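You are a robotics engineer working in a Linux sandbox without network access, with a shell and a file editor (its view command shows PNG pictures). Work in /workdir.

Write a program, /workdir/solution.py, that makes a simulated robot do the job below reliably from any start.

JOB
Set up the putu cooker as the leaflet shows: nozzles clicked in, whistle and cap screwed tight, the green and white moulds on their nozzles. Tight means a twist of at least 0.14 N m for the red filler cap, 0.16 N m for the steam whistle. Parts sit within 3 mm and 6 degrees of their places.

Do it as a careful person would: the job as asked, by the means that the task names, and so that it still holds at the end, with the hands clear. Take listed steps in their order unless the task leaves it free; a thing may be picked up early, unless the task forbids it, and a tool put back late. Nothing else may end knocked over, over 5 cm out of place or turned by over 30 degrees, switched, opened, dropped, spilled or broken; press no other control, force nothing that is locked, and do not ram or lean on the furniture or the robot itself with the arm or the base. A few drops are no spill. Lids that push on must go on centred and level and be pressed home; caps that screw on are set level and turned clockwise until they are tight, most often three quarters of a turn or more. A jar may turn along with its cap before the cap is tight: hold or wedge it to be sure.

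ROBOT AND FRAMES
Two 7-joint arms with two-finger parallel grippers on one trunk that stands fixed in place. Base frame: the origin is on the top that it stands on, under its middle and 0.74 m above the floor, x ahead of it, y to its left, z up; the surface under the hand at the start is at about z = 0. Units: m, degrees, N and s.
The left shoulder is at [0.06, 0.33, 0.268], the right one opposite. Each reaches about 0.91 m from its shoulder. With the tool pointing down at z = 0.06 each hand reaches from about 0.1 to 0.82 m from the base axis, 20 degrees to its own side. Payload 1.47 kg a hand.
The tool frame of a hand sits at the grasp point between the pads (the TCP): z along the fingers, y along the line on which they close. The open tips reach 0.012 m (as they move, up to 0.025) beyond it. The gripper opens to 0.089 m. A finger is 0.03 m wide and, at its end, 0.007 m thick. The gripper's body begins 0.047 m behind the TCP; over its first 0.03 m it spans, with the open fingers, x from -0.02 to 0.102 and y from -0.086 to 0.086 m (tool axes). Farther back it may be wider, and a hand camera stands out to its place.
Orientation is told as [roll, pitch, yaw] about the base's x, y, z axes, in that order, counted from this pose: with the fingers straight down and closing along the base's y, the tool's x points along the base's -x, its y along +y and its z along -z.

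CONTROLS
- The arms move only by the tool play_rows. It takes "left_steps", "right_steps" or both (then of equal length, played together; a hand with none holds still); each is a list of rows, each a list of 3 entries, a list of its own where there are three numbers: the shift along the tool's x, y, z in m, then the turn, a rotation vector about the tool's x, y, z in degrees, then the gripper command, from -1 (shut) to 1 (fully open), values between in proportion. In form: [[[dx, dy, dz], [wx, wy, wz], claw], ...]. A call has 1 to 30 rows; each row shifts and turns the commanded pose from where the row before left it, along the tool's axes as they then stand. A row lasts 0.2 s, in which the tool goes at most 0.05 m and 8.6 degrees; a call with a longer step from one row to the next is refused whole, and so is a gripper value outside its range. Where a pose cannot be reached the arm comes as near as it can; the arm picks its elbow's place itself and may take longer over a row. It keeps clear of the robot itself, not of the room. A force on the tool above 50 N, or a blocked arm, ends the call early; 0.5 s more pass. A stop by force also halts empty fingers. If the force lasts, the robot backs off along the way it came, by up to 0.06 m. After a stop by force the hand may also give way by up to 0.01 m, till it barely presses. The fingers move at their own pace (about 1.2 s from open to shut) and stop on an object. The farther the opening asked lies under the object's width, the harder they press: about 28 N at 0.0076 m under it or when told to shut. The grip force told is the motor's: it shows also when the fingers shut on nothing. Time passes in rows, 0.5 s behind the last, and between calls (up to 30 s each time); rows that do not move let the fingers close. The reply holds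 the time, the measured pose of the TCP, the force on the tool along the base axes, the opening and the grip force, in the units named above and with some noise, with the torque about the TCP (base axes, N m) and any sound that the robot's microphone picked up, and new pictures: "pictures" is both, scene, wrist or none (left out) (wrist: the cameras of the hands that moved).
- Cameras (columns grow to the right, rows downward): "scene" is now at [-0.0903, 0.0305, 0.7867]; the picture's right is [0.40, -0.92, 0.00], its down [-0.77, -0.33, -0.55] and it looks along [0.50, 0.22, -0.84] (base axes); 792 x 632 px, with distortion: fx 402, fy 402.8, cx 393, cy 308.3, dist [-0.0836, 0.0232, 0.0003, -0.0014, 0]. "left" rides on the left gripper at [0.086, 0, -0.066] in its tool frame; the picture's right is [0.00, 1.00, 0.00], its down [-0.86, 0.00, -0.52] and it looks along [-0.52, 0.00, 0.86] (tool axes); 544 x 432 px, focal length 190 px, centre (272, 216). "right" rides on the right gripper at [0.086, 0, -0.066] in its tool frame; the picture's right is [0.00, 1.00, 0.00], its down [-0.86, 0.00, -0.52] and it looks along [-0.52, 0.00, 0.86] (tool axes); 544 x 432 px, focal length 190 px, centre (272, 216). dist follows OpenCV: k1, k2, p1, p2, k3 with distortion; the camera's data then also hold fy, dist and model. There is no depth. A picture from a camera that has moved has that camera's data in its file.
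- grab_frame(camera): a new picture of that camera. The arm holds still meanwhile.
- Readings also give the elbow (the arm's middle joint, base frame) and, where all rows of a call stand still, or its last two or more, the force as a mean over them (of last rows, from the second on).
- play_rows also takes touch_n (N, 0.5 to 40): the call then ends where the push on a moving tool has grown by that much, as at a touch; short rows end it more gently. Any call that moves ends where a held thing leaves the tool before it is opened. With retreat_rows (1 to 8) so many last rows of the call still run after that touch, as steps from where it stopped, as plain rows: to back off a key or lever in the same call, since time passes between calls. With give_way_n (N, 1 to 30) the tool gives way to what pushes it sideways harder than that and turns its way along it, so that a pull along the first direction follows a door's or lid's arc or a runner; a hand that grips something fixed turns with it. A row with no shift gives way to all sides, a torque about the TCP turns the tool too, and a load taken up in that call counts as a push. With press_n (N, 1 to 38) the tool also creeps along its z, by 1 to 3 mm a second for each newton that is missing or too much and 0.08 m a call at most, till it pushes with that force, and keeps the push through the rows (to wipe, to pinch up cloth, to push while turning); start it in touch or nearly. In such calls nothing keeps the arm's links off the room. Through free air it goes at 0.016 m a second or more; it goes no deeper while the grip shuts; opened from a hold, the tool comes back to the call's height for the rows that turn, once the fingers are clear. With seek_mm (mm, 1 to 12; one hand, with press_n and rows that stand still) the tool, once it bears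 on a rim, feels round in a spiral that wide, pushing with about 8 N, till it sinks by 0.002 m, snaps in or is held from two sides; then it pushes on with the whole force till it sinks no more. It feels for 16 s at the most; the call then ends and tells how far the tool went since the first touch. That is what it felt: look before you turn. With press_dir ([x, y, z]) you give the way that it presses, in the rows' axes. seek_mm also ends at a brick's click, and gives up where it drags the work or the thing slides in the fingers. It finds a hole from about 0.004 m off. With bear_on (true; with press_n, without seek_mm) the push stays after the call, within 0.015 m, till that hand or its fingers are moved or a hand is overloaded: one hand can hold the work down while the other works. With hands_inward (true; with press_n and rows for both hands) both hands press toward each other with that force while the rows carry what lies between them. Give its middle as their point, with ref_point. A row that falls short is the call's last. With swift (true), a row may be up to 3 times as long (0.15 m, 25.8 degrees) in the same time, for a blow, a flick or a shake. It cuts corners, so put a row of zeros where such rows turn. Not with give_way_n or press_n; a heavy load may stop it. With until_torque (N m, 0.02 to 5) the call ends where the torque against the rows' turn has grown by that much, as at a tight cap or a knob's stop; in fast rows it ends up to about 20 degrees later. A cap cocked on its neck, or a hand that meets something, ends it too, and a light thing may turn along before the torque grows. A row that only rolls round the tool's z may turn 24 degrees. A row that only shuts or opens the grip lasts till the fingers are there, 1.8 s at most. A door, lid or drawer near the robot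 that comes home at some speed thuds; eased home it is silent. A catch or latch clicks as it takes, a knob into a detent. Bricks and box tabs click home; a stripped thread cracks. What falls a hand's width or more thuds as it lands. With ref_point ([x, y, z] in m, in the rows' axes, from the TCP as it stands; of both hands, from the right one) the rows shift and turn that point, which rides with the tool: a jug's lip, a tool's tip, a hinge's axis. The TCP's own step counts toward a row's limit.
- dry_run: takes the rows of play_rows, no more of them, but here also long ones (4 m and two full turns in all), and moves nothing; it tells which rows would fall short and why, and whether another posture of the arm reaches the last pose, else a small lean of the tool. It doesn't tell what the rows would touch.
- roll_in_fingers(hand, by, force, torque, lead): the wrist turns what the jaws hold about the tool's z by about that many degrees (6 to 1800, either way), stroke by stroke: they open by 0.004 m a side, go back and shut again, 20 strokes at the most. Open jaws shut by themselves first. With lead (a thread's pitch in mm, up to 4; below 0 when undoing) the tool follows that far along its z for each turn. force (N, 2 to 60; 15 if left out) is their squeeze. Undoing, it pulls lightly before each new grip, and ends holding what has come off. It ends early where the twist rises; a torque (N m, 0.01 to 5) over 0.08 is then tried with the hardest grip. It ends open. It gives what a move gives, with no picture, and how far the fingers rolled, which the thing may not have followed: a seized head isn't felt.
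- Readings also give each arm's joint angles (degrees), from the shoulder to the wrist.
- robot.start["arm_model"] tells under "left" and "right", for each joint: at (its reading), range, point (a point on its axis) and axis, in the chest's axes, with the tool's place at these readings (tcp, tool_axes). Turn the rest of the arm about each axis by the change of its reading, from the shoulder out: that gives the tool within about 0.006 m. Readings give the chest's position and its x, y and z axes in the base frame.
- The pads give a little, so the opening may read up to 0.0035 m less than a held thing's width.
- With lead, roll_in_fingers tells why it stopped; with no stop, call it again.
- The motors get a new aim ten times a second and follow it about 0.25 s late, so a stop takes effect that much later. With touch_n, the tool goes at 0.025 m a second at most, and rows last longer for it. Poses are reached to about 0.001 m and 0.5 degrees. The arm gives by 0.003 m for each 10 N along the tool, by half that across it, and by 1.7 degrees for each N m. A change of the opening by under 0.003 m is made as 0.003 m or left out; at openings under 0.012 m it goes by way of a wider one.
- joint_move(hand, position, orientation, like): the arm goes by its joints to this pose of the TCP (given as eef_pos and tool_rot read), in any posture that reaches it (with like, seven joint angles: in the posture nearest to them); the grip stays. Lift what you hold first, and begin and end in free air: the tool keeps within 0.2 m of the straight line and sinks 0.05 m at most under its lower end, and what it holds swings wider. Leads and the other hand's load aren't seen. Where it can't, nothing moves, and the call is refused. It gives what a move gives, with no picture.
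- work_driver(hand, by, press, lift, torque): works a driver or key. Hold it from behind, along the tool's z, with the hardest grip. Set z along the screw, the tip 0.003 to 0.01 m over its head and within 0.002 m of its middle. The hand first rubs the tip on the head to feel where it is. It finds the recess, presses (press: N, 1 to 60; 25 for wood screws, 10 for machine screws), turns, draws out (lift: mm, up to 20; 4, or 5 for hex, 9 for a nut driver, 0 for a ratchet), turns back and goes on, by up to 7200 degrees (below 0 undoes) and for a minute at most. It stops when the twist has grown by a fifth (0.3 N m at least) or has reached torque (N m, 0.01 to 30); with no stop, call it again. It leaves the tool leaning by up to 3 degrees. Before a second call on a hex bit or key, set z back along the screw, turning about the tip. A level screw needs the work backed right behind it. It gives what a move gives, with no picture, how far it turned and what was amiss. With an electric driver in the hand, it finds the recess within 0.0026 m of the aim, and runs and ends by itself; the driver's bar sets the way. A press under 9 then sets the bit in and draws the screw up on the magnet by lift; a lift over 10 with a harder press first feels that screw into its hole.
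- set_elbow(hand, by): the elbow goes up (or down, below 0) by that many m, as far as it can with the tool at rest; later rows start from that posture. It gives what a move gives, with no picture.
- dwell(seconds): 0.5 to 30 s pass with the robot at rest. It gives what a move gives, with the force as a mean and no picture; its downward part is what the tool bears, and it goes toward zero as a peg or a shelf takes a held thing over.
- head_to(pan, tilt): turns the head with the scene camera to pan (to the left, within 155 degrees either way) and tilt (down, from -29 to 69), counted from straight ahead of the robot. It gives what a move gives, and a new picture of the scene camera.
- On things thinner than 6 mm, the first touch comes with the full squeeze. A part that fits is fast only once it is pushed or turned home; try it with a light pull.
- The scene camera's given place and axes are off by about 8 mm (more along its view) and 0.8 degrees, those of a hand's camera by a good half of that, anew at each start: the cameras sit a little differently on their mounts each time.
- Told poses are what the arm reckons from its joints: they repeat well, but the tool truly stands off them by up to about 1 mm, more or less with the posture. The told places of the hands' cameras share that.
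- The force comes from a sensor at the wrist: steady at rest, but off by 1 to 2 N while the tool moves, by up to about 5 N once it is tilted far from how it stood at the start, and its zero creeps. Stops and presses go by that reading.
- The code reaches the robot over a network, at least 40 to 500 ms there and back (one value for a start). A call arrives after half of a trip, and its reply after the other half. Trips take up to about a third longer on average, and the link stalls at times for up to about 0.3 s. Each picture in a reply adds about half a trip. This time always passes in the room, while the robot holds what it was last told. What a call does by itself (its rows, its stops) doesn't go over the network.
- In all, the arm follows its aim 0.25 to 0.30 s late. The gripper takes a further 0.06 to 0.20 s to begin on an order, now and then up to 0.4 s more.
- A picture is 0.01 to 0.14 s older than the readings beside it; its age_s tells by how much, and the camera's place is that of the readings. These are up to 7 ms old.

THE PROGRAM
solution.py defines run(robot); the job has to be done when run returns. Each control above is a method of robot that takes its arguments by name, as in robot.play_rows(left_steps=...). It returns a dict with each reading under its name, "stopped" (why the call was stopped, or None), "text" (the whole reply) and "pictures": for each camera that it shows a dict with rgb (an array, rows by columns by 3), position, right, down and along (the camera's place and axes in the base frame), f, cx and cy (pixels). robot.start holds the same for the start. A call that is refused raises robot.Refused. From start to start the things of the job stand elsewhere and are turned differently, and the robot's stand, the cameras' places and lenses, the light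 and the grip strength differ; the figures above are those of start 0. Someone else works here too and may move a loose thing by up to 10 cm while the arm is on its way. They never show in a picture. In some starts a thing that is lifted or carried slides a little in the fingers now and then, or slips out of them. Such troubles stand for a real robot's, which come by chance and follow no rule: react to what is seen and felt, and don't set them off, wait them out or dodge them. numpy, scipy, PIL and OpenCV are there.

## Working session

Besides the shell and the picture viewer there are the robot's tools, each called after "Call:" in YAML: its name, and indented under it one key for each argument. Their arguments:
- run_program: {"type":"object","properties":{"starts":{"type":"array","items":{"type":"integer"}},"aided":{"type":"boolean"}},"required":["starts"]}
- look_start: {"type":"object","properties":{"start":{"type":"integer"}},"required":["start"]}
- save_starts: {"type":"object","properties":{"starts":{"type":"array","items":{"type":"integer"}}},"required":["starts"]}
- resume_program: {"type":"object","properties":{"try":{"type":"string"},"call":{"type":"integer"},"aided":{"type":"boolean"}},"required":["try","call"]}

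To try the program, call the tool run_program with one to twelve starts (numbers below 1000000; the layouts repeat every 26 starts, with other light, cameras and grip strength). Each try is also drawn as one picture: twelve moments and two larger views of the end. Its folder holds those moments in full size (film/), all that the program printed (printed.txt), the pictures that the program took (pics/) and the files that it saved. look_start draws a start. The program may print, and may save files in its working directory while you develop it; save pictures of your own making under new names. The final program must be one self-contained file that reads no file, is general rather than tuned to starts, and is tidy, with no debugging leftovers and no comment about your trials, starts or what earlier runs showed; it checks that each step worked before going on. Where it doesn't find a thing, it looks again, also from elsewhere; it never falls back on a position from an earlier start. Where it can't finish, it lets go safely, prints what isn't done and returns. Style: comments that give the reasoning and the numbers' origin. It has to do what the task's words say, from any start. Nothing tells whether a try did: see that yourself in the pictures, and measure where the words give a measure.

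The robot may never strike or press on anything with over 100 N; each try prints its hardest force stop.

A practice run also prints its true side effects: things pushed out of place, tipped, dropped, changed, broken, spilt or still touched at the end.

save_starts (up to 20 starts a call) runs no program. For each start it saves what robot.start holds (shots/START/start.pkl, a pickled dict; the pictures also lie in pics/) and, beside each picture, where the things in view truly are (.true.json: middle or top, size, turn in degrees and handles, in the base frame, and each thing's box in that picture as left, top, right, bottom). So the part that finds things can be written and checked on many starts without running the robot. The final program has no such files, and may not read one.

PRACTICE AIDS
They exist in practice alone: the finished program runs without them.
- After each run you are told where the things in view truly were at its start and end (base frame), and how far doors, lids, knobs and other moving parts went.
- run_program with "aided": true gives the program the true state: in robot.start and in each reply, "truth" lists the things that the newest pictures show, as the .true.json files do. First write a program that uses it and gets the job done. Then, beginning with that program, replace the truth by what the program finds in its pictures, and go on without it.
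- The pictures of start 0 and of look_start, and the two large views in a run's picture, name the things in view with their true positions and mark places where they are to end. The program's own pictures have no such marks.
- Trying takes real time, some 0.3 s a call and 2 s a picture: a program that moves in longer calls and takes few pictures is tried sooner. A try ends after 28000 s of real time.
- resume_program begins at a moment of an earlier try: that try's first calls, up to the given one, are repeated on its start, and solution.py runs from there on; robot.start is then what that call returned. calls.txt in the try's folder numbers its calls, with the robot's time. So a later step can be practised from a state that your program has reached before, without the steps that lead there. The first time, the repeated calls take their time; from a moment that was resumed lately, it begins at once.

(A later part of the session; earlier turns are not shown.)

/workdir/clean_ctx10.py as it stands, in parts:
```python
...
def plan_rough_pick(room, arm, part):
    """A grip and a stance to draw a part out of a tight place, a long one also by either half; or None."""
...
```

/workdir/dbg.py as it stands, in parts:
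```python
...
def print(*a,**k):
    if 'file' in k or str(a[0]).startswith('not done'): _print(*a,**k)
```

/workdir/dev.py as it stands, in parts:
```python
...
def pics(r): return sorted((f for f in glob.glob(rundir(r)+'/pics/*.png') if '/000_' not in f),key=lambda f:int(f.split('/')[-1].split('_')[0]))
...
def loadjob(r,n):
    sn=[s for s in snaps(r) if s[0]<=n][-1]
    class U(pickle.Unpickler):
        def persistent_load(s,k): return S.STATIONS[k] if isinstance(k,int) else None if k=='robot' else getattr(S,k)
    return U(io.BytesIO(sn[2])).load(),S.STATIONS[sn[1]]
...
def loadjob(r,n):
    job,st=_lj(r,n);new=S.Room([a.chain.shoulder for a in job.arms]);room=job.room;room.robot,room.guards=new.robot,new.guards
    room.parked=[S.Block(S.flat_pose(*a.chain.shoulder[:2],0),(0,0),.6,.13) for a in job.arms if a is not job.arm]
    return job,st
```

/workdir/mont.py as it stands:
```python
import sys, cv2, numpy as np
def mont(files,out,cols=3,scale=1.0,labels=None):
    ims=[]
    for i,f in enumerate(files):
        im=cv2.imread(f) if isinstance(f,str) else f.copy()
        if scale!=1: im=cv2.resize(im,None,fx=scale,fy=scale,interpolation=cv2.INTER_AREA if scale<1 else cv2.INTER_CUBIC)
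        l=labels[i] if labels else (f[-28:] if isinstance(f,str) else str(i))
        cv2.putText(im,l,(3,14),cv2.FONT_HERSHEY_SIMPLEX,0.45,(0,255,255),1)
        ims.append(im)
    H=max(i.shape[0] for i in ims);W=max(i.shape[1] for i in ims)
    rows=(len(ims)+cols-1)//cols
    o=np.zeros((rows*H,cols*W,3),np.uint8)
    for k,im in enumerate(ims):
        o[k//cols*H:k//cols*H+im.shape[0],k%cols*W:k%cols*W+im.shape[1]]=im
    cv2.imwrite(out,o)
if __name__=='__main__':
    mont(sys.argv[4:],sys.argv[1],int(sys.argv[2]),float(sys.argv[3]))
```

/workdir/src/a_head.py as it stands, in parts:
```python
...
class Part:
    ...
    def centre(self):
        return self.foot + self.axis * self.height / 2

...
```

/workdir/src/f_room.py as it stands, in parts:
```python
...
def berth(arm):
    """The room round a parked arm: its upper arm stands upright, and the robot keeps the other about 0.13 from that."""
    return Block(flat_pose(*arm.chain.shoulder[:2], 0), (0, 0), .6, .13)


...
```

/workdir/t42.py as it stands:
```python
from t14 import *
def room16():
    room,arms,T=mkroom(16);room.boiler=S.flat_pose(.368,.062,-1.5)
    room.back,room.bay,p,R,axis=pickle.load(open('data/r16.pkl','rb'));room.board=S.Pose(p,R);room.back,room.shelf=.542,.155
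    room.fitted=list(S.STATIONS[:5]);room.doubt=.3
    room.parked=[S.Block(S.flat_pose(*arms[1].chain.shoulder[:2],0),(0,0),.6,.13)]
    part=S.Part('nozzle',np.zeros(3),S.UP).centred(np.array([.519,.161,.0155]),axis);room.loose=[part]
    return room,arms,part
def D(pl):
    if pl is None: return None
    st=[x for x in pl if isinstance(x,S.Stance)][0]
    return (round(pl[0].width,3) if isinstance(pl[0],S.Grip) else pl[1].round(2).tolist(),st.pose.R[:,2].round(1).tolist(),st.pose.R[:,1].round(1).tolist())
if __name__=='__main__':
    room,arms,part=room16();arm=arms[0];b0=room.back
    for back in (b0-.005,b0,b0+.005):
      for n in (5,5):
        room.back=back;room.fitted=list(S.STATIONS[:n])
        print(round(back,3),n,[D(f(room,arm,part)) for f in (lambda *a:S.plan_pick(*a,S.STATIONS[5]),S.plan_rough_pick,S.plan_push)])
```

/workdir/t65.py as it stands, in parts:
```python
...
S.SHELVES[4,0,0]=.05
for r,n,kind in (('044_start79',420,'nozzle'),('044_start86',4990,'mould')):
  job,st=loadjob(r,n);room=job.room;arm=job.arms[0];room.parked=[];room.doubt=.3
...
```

```bash
cd /workdir && cat > t66.py <<'E'
from t42 import *
job,st=loadjob('044_start79',420);room=job.room;room.doubt=.3
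part=[p for p in room.loose if p.kind=='nozzle' and p.centre[0]>room.back][0]
arm=job.arms[int(sys.argv[1])];room.parked=[S.berth(a) for a in job.arms if a is not arm]
for dx in (0,-.005,-.01):
  q=S.replace(part,foot=part.foot+[dx,0,0]);room.loose=[q]
  print(arm.hand,dx,[(D(S.plan_rough_pick(room,arm,q)) or [0,None])[1] for k in range(12)])
E
python3 t66.py 0 > o1.txt & python3 t66.py 1 > o2.txt; wait; cat o1.txt o2.txt
```

```text
left 0 [None, None, None, None, None, None, None, None, None, None, None, None]
left -0.005 [[0.5, 0.1, -0.8], None, None, [0.5, -0.1, -0.8], None, [0.5, -0.1, -0.9], None, None, None, [0.5, -0.1, -0.8], [0.9, 0.0, -0.4], None]
left -0.01 [[0.6, 0.0, -0.8], [0.5, 0.0, -0.9], [0.6, 0.0, -0.8], [0.9, 0.1, -0.4], [0.6, 0.0, -0.8], [0.5, -0.2, -0.8], [0.5, 0.1, -0.8], [0.5, 0.1, -0.8], [0.5, 0.1, -0.9], None, [0.6, 0.0, -0.8], [0.5, 0.0, -0.9]]
right 0 [None, None, None, None, None, None, [0.6, -0.0, -0.8], None, None, None, None, None]
right -0.005 [[0.5, 0.1, -0.8], None, [0.5, -0.0, -0.9], None, None, [0.5, 0.0, -0.9], None, [0.5, -0.1, -0.9], [0.9, -0.0, -0.4], [0.6, -0.1, -0.8], [0.9, 0.0, -0.4], [0.4, -0.0, -0.9]]
right -0.01 [[0.6, 0.0, -0.8], [0.5, 0.0, -0.9], [0.6, 0.0, -0.8], [0.5, 0.0, -0.9], [0.5, -0.1, -0.8], [0.5, -0.0, -0.9], [0.5, 0.1, -0.8], [0.5, 0.1, -0.8], [0.5, 0.1, -0.9], [0.9, -0.1, -0.4], [0.6, 0.0, -0.8], [0.5, 0.0, -0.9]]
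```

```bash
cd /workdir && cp clean_ctx10.py solution.py; diff clean_ctx9b.py solution.py | grep '^>' | cut -c1-130; df -h /workdir | tail -1
```

```text
>                     [(.05, 0, 0), (.2, .35, .125)],             # the boxes under it
>                     [(.035, .35, 0), (.2, 1, .125)],
> HAND_HEEL = np.array([-.055, 0, -.083])     # what touches first if the hand lies nearly level, by force and torque
>     @property
>     def inward(self):
>         """The sign of the first joint's turn towards the other arm."""
>         return -np.sign(self.shoulder[1] * self.axes[0, 2])
> 
>         """The tool down, about 0.3 out and at this height (0.25 to 0.37); turned as these joints are.
> 
>         Turned inward by more than 60 degrees, the hand would come too near the head's pole.
>         """
>         swing = self.inward * min(self.inward * joints[0], 60)
>         return np.array([swing, -35, 0, 124 + bend, 0, 91 - bend, joints[6]])
>             blocks.append(Block(self.boiler.shifted(.0625 * UP), (BOILER_HALF[0], .04), .0125))     # the handles
>         heel = p + R @ HAND_HEEL
>         gap = np.min([points[..., 2].min(1), heel[:, 2]] + [b.distance(heel) for b in self.supports()], 0, initial=.03)
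>         balls = np.stack([*np.linspace(points[:, 3], points[:, 5], 5), points[:, 6], tcp - .2 * R[:, :, 2]], 1)
>         gaps = [balls[..., 2]] + [block.distance(balls) for block in self.blocks()]
>         gaps += [np.linalg.norm(balls - part.top, axis=-1) for part in self.loose + self.on_boiler()]
>         return np.min(gaps, axis=(0, 2)) - .06
> def berth(arm):
>     """The room round a parked arm: its upper arm stands upright, and the robot keeps the other about 0.13 from that."""
>     return Block(flat_pose(*arm.chain.shoulder[:2], 0), (0, 0), .6, .13)
> 
> def park(room, arm):
>     """Turn an arm out to its own side, with the tool 0.44 out and 0.37 high."""
>     rest = np.array([-100 * arm.chain.inward, -7, 0, 104, 0, 83, 0])
>     room.parked = [berth(arm)]
>     # From between the shoulders, the head's pole may bar the way out again.
>     cost[(p[:, 0] < arm.chain.shoulder[0]) & (np.abs(p[:, 1]) < abs(arm.chain.shoulder[1]))] = np.inf
>         shown = view.shows(disc, mask)
>         if unit(view.camera.p - part.top) @ part.axis > .35 and shown.mean() > .6:
>             uv = view.project(disc[shown])
>     cramped = np.min([block.distance(spots) for block in room.guards + room.robot], axis=0) < .19
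>     cost += room.doubt * room.dice.random(len(cost))
>         rear = part.centre + ((cloud - part.centre) @ way).min() * way
>         for back in (.007, .018, .032):
>             p, length = np.append((rear - back * way)[:2], ground + .003) - tips, back + .063
>         """Work with the arm that reaches all of these points best.
>         self.change_to(*min(self.arms, self.arms[::-1], key=strain))
> 
>     def change_to(self, arm, idle):
>         """Work with this arm; the other one gets out of its way."""
>         """A loose part for the station, or a lying mould that may be one, just seen from close by; and those views."""
>             seen = [other for other in notice(room, views, part.centre, .13)
>                     if other in candidates() and (other.dough == station.dough or other.tilt > 45)]
>             unseen += [other for other in room.loose if other.same(part)]
>         """Take a part for the station.
> 
>         One that is hard to get at, was missed twice or doesn't show its dough is brought into the open first.
>         """
>         plan = ((misses < 2 and part.dough == station.dough and plan_pick(self.room, self.arm, part, station))
>                 or (misses < 3 and plan_rough_pick(self.room, self.arm, part))
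>                 or (0 < misses < 3 and self.call_other_arm(part)))
>         room, arm, (grip, stance) = self.room, self.arm, plan
> 
>     def call_other_arm(self, part):
>         """The idle arm comes from another side. If it can draw the part out, change to it and return its plan."""
>         other, room = self.arms[self.arm is self.arms[0]], copy(self.room)
>         room.parked = [berth(self.arm)]
>         plan = plan_rough_pick(room, other, part)
>         if plan:
>             self.change_to(other, self.arm)
>         return plan
/dev/vda        252G  6.6G   75G   9% /
```

Call:
run_program:
  starts: [103,104,105,106,107,108,109,110,111,112,113,114]

```text
start 103: the program ran to its end; ended at 1438 s after 611 calls; force stops 0; side effects: none; picture: runs/048_start103/film.png
truly, at the start (base frame, m): putu boiler middle [0.343, 0.034, 0.052], turned -89.0 degrees; bamboo mould of green dough middle [0.384, -0.193, 0.042], turned -81.0 degrees; bamboo mould of white dough middle [0.463, -0.181, 0.042], turned -81.0 degrees; bamboo mould of white dough middle [0.476, -0.26, 0.042], turned -81.0 degrees; bamboo mould of green dough middle [0.397, -0.272, 0.042], turned -81.0 degrees; steam nozzle middle [0.252, 0.458, 0.019], turned -91.0 degrees; steam nozzle middle [0.273, 0.211, 0.029], turned 165.0 degrees; steam nozzle middle [0.473, 0.376, 0.029], turned 168.0 degrees; steam nozzle middle [0.217, 0.38, 0.029], turned 138.0 degrees; red filler cap middle [0.329, 0.315, 0.019], turned -163.0 degrees; steam whistle middle [0.437, 0.252, 0.021], turned 124.0 degrees; packed snack box middle [0.659, 0.685, 0.229], turned -87.0 degrees; mould tray middle [0.43, -0.227, 0.007], turned -81.0 degrees; leaflet middle [0.649, -0.122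, 0.133], turned -88.0 degrees; packed snack box middle [0.659, 0.688, 0.174], turned -88.0 degrees; packed snack box middle [0.655, 0.496, 0.174], turned -87.0 degrees
truly, at the end (base frame, m): putu boiler middle [0.343, 0.034, 0.052], turned -89.0 degrees; bamboo mould of green dough middle [0.384, 0.035, 0.14], turned 159.0 degrees; bamboo mould of white dough middle [0.383, 0.107, 0.14], turned 30.0 degrees; bamboo mould of white dough middle [0.304, 0.034, 0.14], turned 149.0 degrees; bamboo mould of green dough middle [0.302, 0.106, 0.14], turned 54.0 degrees; steam nozzle middle [0.303, 0.033, 0.106], turned -1.0 degrees; steam nozzle middle [0.382, 0.106, 0.106], turned -45.0 degrees; steam nozzle middle [0.383, 0.034, 0.106], turned 122.0 degrees; steam nozzle middle [0.302, 0.105, 0.106], turned 47.0 degrees; red filler cap middle [0.302, -0.039, 0.094], turned -177.0 degrees; steam whistle middle [0.389, -0.038, 0.121], turned -69.0 degrees; red checked towel middle [0.101, -0.632, 0.023], its own corners [[0.197, -0.578, 0.01], [0.129, -0.656, 0.001], [0.009, -0.72, 0.001], [0.134, -0.578, 0.02]], 20% lying open
nozzle: it slipped out of the fingers

start 104: the program ran to its end; ended at 1270 s after 550 calls; force stops 0; side effects: none; picture: runs/048_start104/film.png
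truly, at the start (base frame, m): putu boiler middle [0.381, 0.149, 0.052], turned 88.0 degrees; bamboo mould of green dough middle [0.38, -0.069, 0.042], turned -86.0 degrees; bamboo mould of white dough middle [0.46, -0.064, 0.042], turned -86.0 degrees; bamboo mould of white dough middle [0.465, -0.143, 0.042], turned -86.0 degrees; bamboo mould of green dough middle [0.386, -0.149, 0.042], turned -86.0 degrees; steam nozzle middle [0.405, 0.365, 0.029], turned 83.0 degrees; steam nozzle middle [0.473, 0.493, 0.029], turned 93.0 degrees; steam nozzle middle [0.212, 0.463, 0.029], turned 90.0 degrees; steam nozzle middle [0.32, 0.544, 0.029], turned 48.0 degrees; red filler cap middle [0.305, 0.46, 0.019], turned -83.0 degrees; steam whistle middle [0.195, 0.531, 0.021], turned 69.0 degrees; mould tray middle [0.423, -0.106, 0.007], turned -86.0 degrees; packed snack box middle [0.651, 0.4, 0.229], turned -90.0 degrees; leaflet middle [0.653, -0.074, 0.133], turned -90.0 degrees; nozzle board middle [0.329, 0.47, 0.012], turned -95.0 degrees; packed snack box middle [0.661, 0.398, 0.174], turned -92.0 degrees
truly, at the end (base frame, m): putu boiler middle [0.381, 0.149, 0.052], turned 88.0 degrees; bamboo mould of green dough middle [0.341, 0.151, 0.14], turned -27.0 degrees; bamboo mould of white dough middle [0.338, 0.078, 0.14], turned 108.0 degrees; bamboo mould of white dough middle [0.421, 0.147, 0.14], turned -131.0 degrees; bamboo mould of green dough middle [0.418, 0.075, 0.14], turned -131.0 degrees; steam nozzle middle [0.339, 0.078, 0.106], turned -171.0 degrees; steam nozzle middle [0.419, 0.075, 0.106], turned 34.0 degrees; steam nozzle middle [0.341, 0.15, 0.106], turned -30.0 degrees; steam nozzle middle [0.421, 0.147, 0.106], turned -45.0 degrees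; red filler cap middle [0.425, 0.219, 0.094], turned -127.0 degrees; steam whistle middle [0.338, 0.222, 0.121], turned 89.0 degrees; red checked towel middle [0.101, -0.532, 0.023], its own corners [[0.197, -0.478, 0.01], [0.129, -0.556, 0.001], [0.009, -0.62, 0.001], [0.134, -0.478, 0.02]], 20% lying open

start 105: the program ran to its end; ended at 1346 s after 565 calls; force stops 0; side effects: none; picture: runs/048_start105/film.png
truly, at the start (base frame, m): putu boiler middle [0.349, 0.036, 0.052], turned -91.0 degrees; bamboo mould of green dough middle [0.387, -0.198, 0.042], turned -88.0 degrees; bamboo mould of white dough middle [0.467, -0.195, 0.042], turned -88.0 degrees; bamboo mould of white dough middle [0.47, -0.275, 0.042], turned -88.0 degrees; bamboo mould of green dough middle [0.39, -0.278, 0.042], turned -88.0 degrees; steam nozzle middle [0.32, 0.341, 0.027], turned -130.0 degrees; steam nozzle middle [0.485, 0.28, 0.029], turned -37.0 degrees; steam nozzle middle [0.268, 0.229, 0.029], turned -138.0 degrees; steam nozzle middle [0.313, 0.474, 0.017], turned -107.0 degrees; red filler cap middle [0.378, 0.228, 0.019], turned 22.0 degrees; steam whistle middle [0.378, 0.456, 0.017], turned 67.0 degrees; packed snack box middle [0.651, 0.3, 0.229], turned -90.0 degrees; packed snack box middle [0.655, 0.496, 0.174], turned -87.0 degrees; packed snack box middle [0.661, 0.298, 0.174], turned -92.0 degrees; nozzle board middle [0.348, 0.326, 0.012], turned -95.0 degrees; packed snack box middle [0.659, 0.685, 0.229], turned -87.0 degrees
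truly, at the end (base frame, m): putu boiler middle [0.349, 0.036, 0.052], turned -91.0 degrees; bamboo mould of green dough middle [0.39, 0.036, 0.14], turned 152.0 degrees; bamboo mould of white dough middle [0.392, 0.108, 0.14], turned 17.0 degrees; bamboo mould of white dough middle [0.31, 0.037, 0.14], turned 61.0 degrees; bamboo mould of green dough middle [0.312, 0.11, 0.14], turned 47.0 degrees; steam nozzle middle [0.389, 0.035, 0.106], turned 34.0 degrees; steam nozzle middle [0.311, 0.109, 0.106], turned 82.0 degrees; steam nozzle middle [0.391, 0.107, 0.106], turned -3.0 degrees; steam nozzle middle [0.309, 0.037, 0.106], turned 12.0 degrees; red filler cap middle [0.306, -0.035, 0.094], turned -172.0 degrees; steam whistle middle [0.393, -0.037, 0.121], turned 118.0 degrees; red checked towel middle [0.101, -0.632, 0.023], its own corners [[0.197, -0.578, 0.01], [0.129, -0.656, 0.001], [0.009, -0.72, 0.001], [0.134, -0.578, 0.02]], 20% lying open
nozzle: there is no free way for the arm

start 106: the program ran to its end; ended at 1383 s after 597 calls; force stops 0; side effects: none; picture: runs/048_start106/film.png
truly, at the start (base frame, m): putu boiler middle [0.344, 0.082, 0.052], turned -93.0 degrees; bamboo mould of green dough middle [0.383, -0.127, 0.042], turned -91.0 degrees; bamboo mould of white dough middle [0.463, -0.129, 0.042], turned -91.0 degrees; bamboo mould of white dough middle [0.461, -0.208, 0.042], turned -91.0 degrees; bamboo mould of green dough middle [0.381, -0.207, 0.042], turned -91.0 degrees; steam nozzle middle [0.336, 0.276, 0.029], turned 95.0 degrees; steam nozzle middle [0.237, 0.369, 0.029], turned 165.0 degrees; steam nozzle middle [0.203, 0.258, 0.029], turned 65.0 degrees; red filler cap middle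 [0.486, 0.438, 0.017], turned -71.0 degrees; steam whistle middle [0.455, 0.261, 0.021], turned -35.0 degrees; packed snack box middle [0.651, 0.35, 0.229], turned -90.0 degrees; packed snack box middle [0.661, 0.348, 0.174], turned -92.0 degrees; packed snack box middle [0.654, 0.546, 0.174], turned -87.0 degrees; leaflet middle [0.642, -0.075, 0.133], turned -94.0 degrees; nozzle board middle [0.335, 0.375, 0.012], turned -90.0 degrees; packed snack box middle [0.66, 0.404, 0.028], turned -92.0 degrees
truly, at the end (base frame, m): putu boiler middle [0.344, 0.082, 0.052], turned -93.0 degrees; bamboo mould of green dough middle [0.385, 0.079, 0.14], turned -120.0 degrees; bamboo mould of white dough middle [0.388, 0.152, 0.14], turned -76.0 degrees; bamboo mould of white dough middle [0.305, 0.085, 0.14], turned 44.0 degrees; bamboo mould of green dough middle [0.308, 0.157, 0.14], turned 43.0 degrees; steam nozzle middle [0.388, 0.152, 0.106], turned -104.0 degrees; steam nozzle middle [0.308, 0.156, 0.106], turned -150.0 degrees; steam nozzle middle [0.384, 0.08, 0.106], turned 152.0 degrees; steam nozzle middle [0.304, 0.084, 0.106], turned -74.0 degrees; red filler cap middle [0.298, 0.013, 0.094], turned 6.0 degrees; steam whistle middle [0.385, 0.008, 0.121], turned -143.0 degrees; red checked towel middle [0.101, -0.581, 0.023], its own corners [[0.197, -0.528, 0.01], [0.129, -0.606, 0.001], [0.009, -0.67, 0.001], [0.134, -0.528, 0.02]], 20% lying open
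whistle: the arm was stopped on its way: stopped (left hand): the held thing left the tool; the commanded pose is now the measured one

start 107: the program ran to its end; ended at 1451 s after 719 calls; force stops 0; side effects: none; picture: runs/048_start107/film.png
truly, at the start (base frame, m): putu boiler middle [0.377, 0.14, 0.052], turned -93.0 degrees; bamboo mould of green dough middle [0.378, -0.105, 0.042], turned -81.0 degrees; bamboo mould of white dough middle [0.457, -0.092, 0.042], turned -81.0 degrees; bamboo mould of white dough middle [0.469, -0.171, 0.042], turned -81.0 degrees; bamboo mould of green dough middle [0.39, -0.184, 0.042], turned -81.0 degrees; steam nozzle middle [0.189, 0.526, 0.019], turned 124.0 degrees; steam nozzle middle [0.303, 0.399, 0.027], turned -11.0 degrees; steam nozzle middle [0.41, 0.438, 0.029], turned -96.0 degrees; steam nozzle middle [0.287, 0.536, 0.029], turned -61.0 degrees; red filler cap middle [0.458, 0.312, 0.019], turned 170.0 degrees; steam whistle middle [0.487, 0.361, 0.017], turned -46.0 degrees; packed snack box middle [0.651, 0.4, 0.229], turned -90.0 degrees; packed snack box middle [0.661, 0.398, 0.174], turned -92.0 degrees; packed snack box middle [0.654, 0.596, 0.174], turned -87.0 degrees; nozzle board middle [0.338, 0.418, 0.012], turned -90.0 degrees; leaflet middle [0.648, 0.015, 0.133], turned -91.0 degrees
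truly, at the end (base frame, m): putu boiler middle [0.377, 0.14, 0.052], turned -93.0 degrees; bamboo mould of green dough middle [0.418, 0.138, 0.14], turned 144.0 degrees; bamboo mould of white dough middle [0.422, 0.21, 0.14], turned 9.0 degrees; bamboo mould of white dough middle [0.338, 0.142, 0.14], turned 55.0 degrees; bamboo mould of green dough middle [0.343, 0.214, 0.14], turned 55.0 degrees; steam nozzle middle [0.337, 0.142, 0.106], turned 168.0 degrees; steam nozzle middle [0.421, 0.21, 0.106], turned -86.0 degrees; steam nozzle middle [0.417, 0.138, 0.106], turned 9.0 degrees; steam nozzle middle [0.341, 0.214, 0.106], turned -151.0 degrees; red filler cap middle [0.332, 0.07, 0.094], turned -38.0 degrees; steam whistle middle [0.418, 0.066, 0.121], turned -54.0 degrees; red checked towel middle [0.101, -0.531, 0.023], its own corners [[0.197, -0.478, 0.01], [0.129, -0.556, 0.001], [0.009, -0.62, 0.001], [0.134, -0.478, 0.02]], 20% lying open

start 108: the program ran to its end; ended at 1568 s after 745 calls; force stops 0; side effects: none; picture: runs/048_start108/film.png
truly, at the start (base frame, m): putu boiler middle [0.378, 0.131, 0.052], turned -93.0 degrees; bamboo mould of green dough middle [0.405, -0.084, 0.042], turned -92.0 degrees; bamboo mould of white dough middle [0.485, -0.086, 0.042], turned -92.0 degrees; bamboo mould of white dough middle [0.482, -0.166, 0.042], turned -92.0 degrees; bamboo mould of green dough middle [0.402, -0.164, 0.042], turned -92.0 degrees; steam nozzle middle [0.449, 0.524, 0.029], turned -126.0 degrees; steam nozzle middle [0.427, 0.41, 0.029], turned 98.0 degrees; steam nozzle middle [0.458, 0.332, 0.029], turned 123.0 degrees; steam nozzle middle [0.197, 0.62, 0.016], turned -76.0 degrees;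 red filler cap middle [0.326, 0.308, 0.019], turned 83.0 degrees; steam whistle middle [0.18, 0.387, 0.016], turned -156.0 degrees; leaflet middle [0.648, 0.023, 0.133], turned -90.0 degrees; packed snack box middle [0.651, 0.4, 0.229], turned -90.0 degrees; nozzle board middle [0.335, 0.425, 0.012], turned -90.0 degrees; mould tray middle [0.443, -0.125, 0.007], turned -92.0 degrees; packed snack box middle [0.661, 0.398, 0.174], turned -92.0 degrees
truly, at the end (base frame, m): putu boiler middle [0.377, 0.132, 0.052], turned -93.0 degrees; bamboo mould of green dough middle [0.417, 0.13, 0.14], turned 163.0 degrees; bamboo mould of white dough middle [0.337, 0.134, 0.14], turned -180.0 degrees; bamboo mould of white dough middle [0.421, 0.201, 0.14], turned 144.0 degrees; bamboo mould of green dough middle [0.341, 0.205, 0.14], turned 43.0 degrees; steam nozzle middle [0.341, 0.206, 0.106], turned -96.0 degrees; steam nozzle middle [0.417, 0.13, 0.106], turned 54.0 degrees; steam nozzle middle [0.421, 0.201, 0.106], turned 167.0 degrees; steam nozzle middle [0.337, 0.134, 0.106], turned -123.0 degrees; red filler cap middle [0.332, 0.062, 0.094], turned -135.0 degrees; steam whistle middle [0.418, 0.057, 0.121], turned 142.0 degrees; red checked towel middle [0.101, -0.532, 0.023], its own corners [[0.197, -0.478, 0.01], [0.129, -0.556, 0.001], [0.009, -0.62, 0.001], [0.134, -0.478, 0.02]], 20% lying open
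nozzle: the arm was stopped on its way: stopped in row 3 (left hand): the held thing left the tool; the commanded pose is now the measured one
white mould: it doesn't go onto its station

start 109: the program ran to its end; ended at 1336 s after 641 calls; force stops 0; side effects: none; picture: runs/048_start109/film.png
truly, at the start (base frame, m): putu boiler middle [0.341, 0.04, 0.052], turned -22.0 degrees; bamboo mould of green dough middle [0.398, -0.163, 0.042], turned -93.0 degrees; bamboo mould of white dough middle [0.478, -0.167, 0.042], turned -93.0 degrees; bamboo mould of white dough middle [0.474, -0.247, 0.042], turned -93.0 degrees; bamboo mould of green dough middle [0.394, -0.242, 0.042], turned -93.0 degrees; steam nozzle middle [0.278, 0.262, 0.029], turned 42.0 degrees; steam nozzle middle [0.347, 0.22, 0.029], turned -101.0 degrees; steam nozzle middle [0.429, 0.437, 0.029], turned -111.0 degrees; steam nozzle middle [0.374, 0.302, 0.029], turned -172.0 degrees; red filler cap middle [0.46, 0.357, 0.019], turned 43.0 degrees; steam whistle middle [0.183, 0.34, 0.019], turned -179.0 degrees; packed snack box middle [0.651, 0.3, 0.229], turned -90.0 degrees; packed snack box middle [0.661, 0.298, 0.174], turned -92.0 degrees; nozzle board middle [0.324, 0.321, 0.012], turned -93.0 degrees; mould tray middle [0.436, -0.205, 0.007], turned -93.0 degrees; leaflet middle [0.646, -0.122, 0.133], turned -90.0 degrees
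truly, at the end (base frame, m): putu boiler middle [0.34, 0.04, 0.052], turned -22.0 degrees; bamboo mould of green dough middle [0.356, 0.077, 0.14], turned -135.0 degrees; bamboo mould of white dough middle [0.289, 0.103, 0.14], turned 72.0 degrees; bamboo mould of white dough middle [0.326, 0.003, 0.14], turned -68.0 degrees; bamboo mould of green dough middle [0.259, 0.03, 0.14], turned 97.0 degrees; steam nozzle middle [0.355, 0.077, 0.106], turned -141.0 degrees; steam nozzle middle [0.289, 0.104, 0.106], turned 139.0 degrees; steam nozzle middle [0.326, 0.003, 0.106], turned 148.0 degrees; steam nozzle middle [0.259, 0.03, 0.106], turned -7.0 degrees; red filler cap middle [0.392, -0.026, 0.094], turned 148.0 degrees; steam whistle middle [0.424, 0.055, 0.121], turned -112.0 degrees; red checked towel middle [0.101, -0.631, 0.023], its own corners [[0.197, -0.578, 0.01], [0.129, -0.656, 0.001], [0.009, -0.72, 0.001], [0.134, -0.578, 0.02]], 20% lying open
white mould: it slipped out of the fingers

start 110: the program ran to its end; ended at 1408 s after 675 calls; force stops 0; side effects: none; picture: runs/048_start110/film.png
truly, at the start (base frame, m): putu boiler middle [0.345, 0.131, 0.052], turned -88.0 degrees; bamboo mould of green dough middle [0.381, -0.092, 0.042], turned -80.0 degrees; bamboo mould of white dough middle [0.459, -0.078, 0.042], turned -80.0 degrees; bamboo mould of white dough middle [0.474, -0.157, 0.042], turned -80.0 degrees; bamboo mould of green dough middle [0.395, -0.171, 0.042], turned -80.0 degrees; steam nozzle middle [0.389, 0.544, 0.029], turned -131.0 degrees; steam nozzle middle [0.32, 0.315, 0.029], turned 125.0 degrees; steam nozzle middle [0.288, 0.446, 0.029], turned 158.0 degrees; steam nozzle middle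 [0.45, 0.408, 0.029], turned 65.0 degrees; red filler cap middle [0.422, 0.338, 0.019], turned -111.0 degrees; steam whistle middle [0.464, 0.479, 0.021], turned 111.0 degrees; leaflet middle [0.65, -0.02, 0.133], turned -91.0 degrees; mould tray middle [0.427, -0.125, 0.007], turned -80.0 degrees; packed snack box middle [0.651, 0.4, 0.229], turned -90.0 degrees; nozzle board middle [0.335, 0.425, 0.012], turned -90.0 degrees; packed snack box middle [0.661, 0.398, 0.174], turned -92.0 degrees
truly, at the end (base frame, m): putu boiler middle [0.346, 0.13, 0.052], turned -87.0 degrees; bamboo mould of green dough middle [0.387, 0.132, 0.14], turned 111.0 degrees; bamboo mould of white dough middle [0.383, 0.204, 0.14], turned 14.0 degrees; bamboo mould of white dough middle [0.306, 0.128, 0.14], turned 149.0 degrees; bamboo mould of green dough middle [0.303, 0.2, 0.14], turned 26.0 degrees; steam nozzle middle [0.306, 0.128, 0.106], turned 48.0 degrees; steam nozzle middle [0.382, 0.204, 0.106], turned -81.0 degrees; steam nozzle middle [0.302, 0.2, 0.106], turned -79.0 degrees; steam nozzle middle [0.386, 0.132, 0.106], turned -176.0 degrees; red filler cap middle [0.307, 0.056, 0.094], turned -79.0 degrees; steam whistle middle [0.394, 0.06, 0.121], turned -58.0 degrees; red checked towel middle [0.101, -0.532, 0.023], its own corners [[0.197, -0.478, 0.01], [0.129, -0.556, 0.001], [0.009, -0.62, 0.001], [0.134, -0.478, 0.02]], 20% lying open
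cap: the arm was stopped on its way: stopped (left hand): the held thing left the tool; the commanded pose is now the measured one
green mould: it slipped out of the fingers
green mould: the arm was stopped on its way: stopped (left hand): the held thing left the tool; the commanded pose is now the measured one

start 111: the program ran to its end; ended at 1273 s after 587 calls; force stops 0; side effects: none; picture: runs/048_start111/film.png
truly, at the start (base frame, m): putu boiler middle [0.368, 0.095, 0.052], turned -85.0 degrees; bamboo mould of green dough middle [0.383, -0.133, 0.042], turned -83.0 degrees; bamboo mould of white dough middle [0.462, -0.124, 0.042], turned -83.0 degrees; bamboo mould of white dough middle [0.472, -0.203, 0.042], turned -83.0 degrees; bamboo mould of green dough middle [0.393, -0.213, 0.042], turned -83.0 degrees; steam nozzle middle [0.299, 0.3, 0.029], turned -113.0 degrees; steam nozzle middle [0.238, 0.254, 0.029], turned -93.0 degrees; steam nozzle middle [0.184, 0.425, 0.019], turned -125.0 degrees; steam nozzle middle [0.317, 0.499, 0.029], turned 53.0 degrees; red filler cap middle [0.419, 0.474, 0.019], turned 92.0 degrees; steam whistle middle [0.434, 0.283, 0.021], turned 126.0 degrees; packed snack box middle [0.651, 0.35, 0.229], turned -90.0 degrees; mould tray middle [0.428, -0.168, 0.007], turned -83.0 degrees; leaflet middle [0.642, 0.001, 0.133], turned -89.0 degrees; packed snack box middle [0.661, 0.348, 0.174], turned -92.0 degrees; nozzle board middle [0.335, 0.375, 0.012], turned -90.0 degrees
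truly, at the end (base frame, m): putu boiler middle [0.368, 0.095, 0.052], turned -86.0 degrees; bamboo mould of green dough middle [0.408, 0.099, 0.14], turned -113.0 degrees; bamboo mould of white dough middle [0.402, 0.17, 0.14], turned -68.0 degrees; bamboo mould of white dough middle [0.328, 0.092, 0.14], turned 142.0 degrees; bamboo mould of green dough middle [0.322, 0.164, 0.14], turned 52.0 degrees; steam nozzle middle [0.408, 0.098, 0.106], turned 54.0 degrees; steam nozzle middle [0.402, 0.17, 0.106], turned 13.0 degrees; steam nozzle middle [0.322, 0.164, 0.106], turned -79.0 degrees; steam nozzle middle [0.328, 0.092, 0.106], turned 18.0 degrees; red filler cap middle [0.332, 0.02, 0.094], turned 99.0 degrees; steam whistle middle [0.418, 0.027, 0.121], turned -97.0 degrees; red checked towel middle [0.101, -0.581, 0.023], its own corners [[0.197, -0.528, 0.01], [0.129, -0.606, 0.001], [0.009, -0.67, 0.001], [0.134, -0.528, 0.02]], 20% lying open
cap: it slipped out of the fingers

start 112: the program ran to its end; ended at 1520 s after 578 calls; force stops 1, the hardest at 51 N; side effects: none; picture: runs/048_start112/film.png
truly, at the start (base frame, m): putu boiler middle [0.239, 0.479, 0.052], turned -88.0 degrees; bamboo mould of green dough middle [0.217, 0.259, 0.042], turned -88.0 degrees; bamboo mould of white dough middle [0.297, 0.262, 0.042], turned -88.0 degrees; bamboo mould of white dough middle [0.3, 0.182, 0.042], turned -88.0 degrees; bamboo mould of green dough middle [0.22, 0.179, 0.042], turned -88.0 degrees; steam nozzle middle [0.342, 0.861, 0.019], turned -147.0 degrees; steam nozzle middle [0.035, 0.743, 0.019], turned -78.0 degrees; steam nozzle middle [0.09, 0.914, 0.019], turned -93.0 degrees; steam nozzle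 middle [0.178, 0.785, 0.027], turned -142.0 degrees; red filler cap middle [0.128, 0.655, 0.019], turned 106.0 degrees; steam whistle middle [0.231, 0.694, 0.021], turned 7.0 degrees; banana leaf bundle middle [0.505, -0.11, 0.164], turned -91.0 degrees; leaflet middle [0.483, 0.315, 0.133], turned -95.0 degrees; banana leaf bundle middle [0.505, -0.11, 0.012], turned -89.0 degrees; mould tray middle [0.259, 0.22, 0.007], turned -88.0 degrees; nozzle board middle [0.185, 0.775, 0.012], turned -90.0 degrees
truly, at the end (base frame, m): putu boiler middle [0.239, 0.479, 0.052], turned -88.0 degrees; bamboo mould of green dough middle [0.28, 0.48, 0.14], turned -44.0 degrees; bamboo mould of white dough middle [0.277, 0.552, 0.14], turned -73.0 degrees; bamboo mould of white dough middle [0.2, 0.478, 0.14], turned 137.0 degrees; bamboo mould of green dough middle [0.197, 0.549, 0.14], turned 47.0 degrees; steam nozzle middle [0.196, 0.549, 0.106], turned -22.0 degrees; steam nozzle middle [0.199, 0.477, 0.106], turned 169.0 degrees; steam nozzle middle [0.276, 0.552, 0.106], turned 162.0 degrees; red filler cap middle [0.2, 0.405, 0.094], turned -117.0 degrees; steam whistle middle [0.287, 0.408, 0.121], turned -68.0 degrees; nozzle board middle [0.185, 0.775, 0.012], turned -90.0 degrees

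start 113: the program ran to its end; ended at 1443 s after 665 calls; force stops 0; side effects: none; picture: runs/048_start113/film.png
truly, at the start (base frame, m): putu boiler middle [0.361, 0.138, 0.052], turned -90.0 degrees; bamboo mould of green dough middle [0.402, -0.079, 0.042], turned -93.0 degrees; bamboo mould of white dough middle [0.482, -0.083, 0.042], turned -93.0 degrees; bamboo mould of white dough middle [0.478, -0.162, 0.042], turned -93.0 degrees; bamboo mould of green dough middle [0.398, -0.159, 0.042], turned -93.0 degrees; steam nozzle middle [0.442, 0.372, 0.029], turned -70.0 degrees; steam nozzle middle [0.464, 0.472, 0.019], turned -115.0 degrees; steam nozzle middle [0.434, 0.56, 0.029], turned 15.0 degrees; steam nozzle middle [0.185, 0.349, 0.029], turned 49.0 degrees; red filler cap middle [0.279, 0.332, 0.019], turned -79.0 degrees; steam whistle middle [0.17, 0.461, 0.018], turned 129.0 degrees; packed snack box middle [0.651, 0.4, 0.229], turned -90.0 degrees; nozzle board middle [0.314, 0.45, 0.012], turned -90.0 degrees; packed snack box middle [0.655, 0.596, 0.174], turned -87.0 degrees; mould tray middle [0.44, -0.121, 0.007], turned -93.0 degrees; leaflet middle [0.655, -0.028, 0.133], turned -89.0 degrees
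truly, at the end (base frame, m): putu boiler middle [0.362, 0.137, 0.052], turned -90.0 degrees; bamboo mould of green dough middle [0.402, 0.137, 0.14], turned 148.0 degrees; bamboo mould of white dough middle [0.402, 0.209, 0.14], turned -33.0 degrees; bamboo mould of white dough middle [0.322, 0.137, 0.14], turned 133.0 degrees; bamboo mould of green dough middle [0.321, 0.209, 0.14], turned 126.0 degrees; steam nozzle middle [0.402, 0.209, 0.106], turned -102.0 degrees; steam nozzle middle [0.322, 0.209, 0.106], turned 6.0 degrees; steam nozzle middle [0.322, 0.137, 0.106], turned -165.0 degrees; steam nozzle middle [0.402, 0.137, 0.106], turned -149.0 degrees; red filler cap middle [0.32, 0.065, 0.094], turned -93.0 degrees; steam whistle middle [0.407, 0.065, 0.121], turned -65.0 degrees; red checked towel middle [0.101, -0.532, 0.023], its own corners [[0.197, -0.478, 0.01], [0.129, -0.556, 0.001], [0.009, -0.62, 0.001], [0.134, -0.478, 0.02]], 20% lying open
green mould: the arm was stopped on its way: stopped (left hand): the held thing left the tool; the commanded pose is now the measured one

start 114: the program ran to its end; ended at 1600 s after 629 calls; force stops 0; side effects: none; picture: runs/048_start114/film.png
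truly, at the start (base frame, m): putu boiler middle [0.331, 0.001, 0.052], turned 177.0 degrees; bamboo mould of green dough middle [0.369, -0.238, 0.042], turned -103.0 degrees; bamboo mould of white dough middle [0.447, -0.256, 0.042], turned -103.0 degrees; bamboo mould of white dough middle [0.429, -0.334, 0.042], turned -103.0 degrees; bamboo mould of green dough middle [0.351, -0.315, 0.042], turned -103.0 degrees; steam nozzle middle [0.449, 0.383, 0.029], turned 150.0 degrees; steam nozzle middle [0.357, 0.195, 0.029], turned -168.0 degrees; steam nozzle middle [0.358, 0.38, 0.029], turned -111.0 degrees; steam nozzle middle [0.427, 0.241, 0.029], turned 40.0 degrees; red filler cap middle [0.209, 0.233, 0.019], turned -166.0 degrees; steam whistle middle [0.209, 0.352, 0.021], turned -68.0 degrees; packed snack box middle [0.651, 0.25, 0.229], turned -90.0 degrees; packed snack box middle [0.661, 0.248, 0.174], turned -92.0 degrees; nozzle board middle [0.345, 0.276, 0.012], turned -88.0 degrees; leaflet middle [0.641, -0.133, 0.133], turned -93.0 degrees; packed snack box middle [0.655, 0.446, 0.174], turned -87.0 degrees
truly, at the end (base frame, m): putu boiler middle [0.331, 0.001, 0.052], turned 177.0 degrees; bamboo mould of green dough middle [0.33, -0.039, 0.14], turned 61.0 degrees; bamboo mould of white dough middle [0.401, -0.043, 0.14], turned -74.0 degrees; bamboo mould of white dough middle [0.334, 0.041, 0.14], turned -74.0 degrees; bamboo mould of green dough middle [0.406, 0.037, 0.14], turned -77.0 degrees; steam nozzle middle [0.334, 0.041, 0.106], turned -28.0 degrees; steam nozzle middle [0.401, -0.043, 0.106], turned 27.0 degrees; steam nozzle middle [0.406, 0.036, 0.106], turned 51.0 degrees; steam nozzle middle [0.329, -0.039, 0.106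], turned -76.0 degrees; red filler cap middle [0.262, 0.047, 0.094], turned 151.0 degrees; steam whistle middle [0.257, -0.04, 0.121], turned 173.0 degrees; red checked towel middle [0.101, -0.682, 0.023], its own corners [[0.197, -0.628, 0.01], [0.129, -0.706, 0.001], [0.009, -0.77, 0.001], [0.134, -0.628, 0.02]], 20% lying open
nozzle: the arm was stopped on its way: stopped (left hand): the held thing left the tool; the commanded pose is now the measured one
nozzle: the arm was stopped on its way: stopped (left hand): the held thing left the tool; the commanded pose is now the measured one
```

```bash
cd /workdir; cmp solution.py clean_ctx10.py && cmp solution.py runs/048_start112/solution.py && echo same; python3 - <<'E'
import cv2,numpy as np
ims=[]
for s in range(103,115):
    im=cv2.imread(f'runs/048_start{s}/film.png')[600:,69:570].copy();cv2.putText(im,str(s),(5,25),0,.8,(0,0,255),2);ims.append(im)
import glob
ims=[]
for s in range(103,115):
    im=cv2.imread(sorted(glob.glob(f'runs/048_start{s}/film/*.png'))[-1]);h,w=im.shape[:2]
    im=cv2.resize(im[int(.2*h):int(.8*h),int(.2*w):int(.8*w)],(480,384),interpolation=cv2.INTER_CUBIC);cv2.putText(im,str(s),(5,25),0,.8,(0,0,255),2);ims.append(im)
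cv2.imwrite('m.png',np.vstack([np.hstack(ims[k:k+4]) for k in (0,4,8)]))
E
grep -n -i -E "start [0-9]|trial|earlier run|open\(|pickle|imwrite|truth|debug" solution.py; grep -c "" solution.py; grep -n "print(" solution.py
```

```text
same
2274
2243:                print(f"{what}: {setback}")
2274:            print(f"not done: the {station.name} at {station.foot[:2]} from the boiler's middle")
```

View /workdir/m.png

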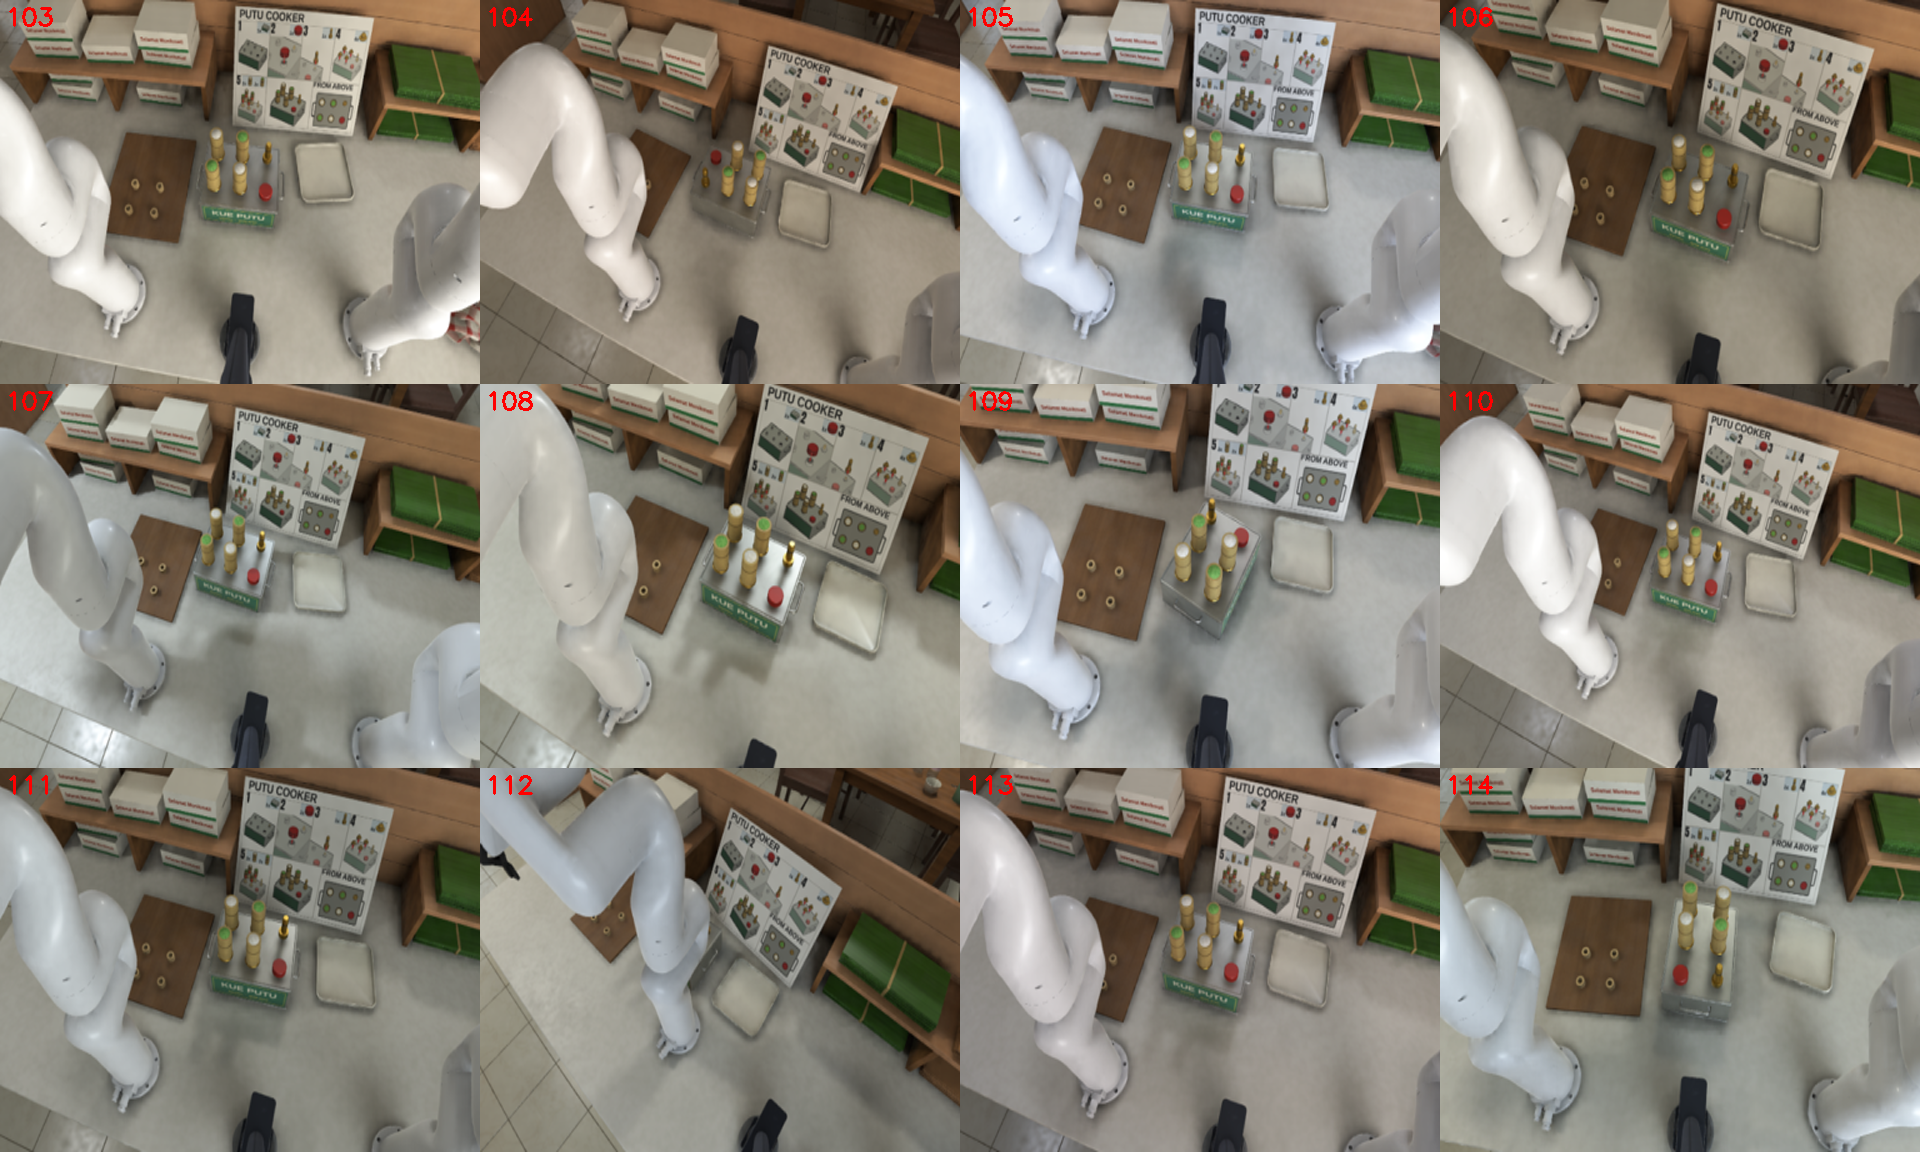

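```bash
cd /workdir && python3 - <<'E'
from dev import *
P=pics('048_start112')[-6:]
ims=[cv2.imread(f) for f in P]
cv2.imwrite('m.png',np.vstack([np.hstack(ims[:3]),np.hstack(ims[3:])]))
E
grep -l "not done" runs/048_*/printed.txt; grep -c -E "slipped|left the tool" runs/048_*/printed.txt
```

```text
runs/048_start103/printed.txt:1
runs/048_start104/printed.txt:0
runs/048_start105/printed.txt:0
runs/048_start106/printed.txt:1
runs/048_start107/printed.txt:0
runs/048_start108/printed.txt:1
runs/048_start109/printed.txt:1
runs/048_start110/printed.txt:3
runs/048_start111/printed.txt:1
runs/048_start112/printed.txt:0
runs/048_start113/printed.txt:1
runs/048_start114/printed.txt:2
```

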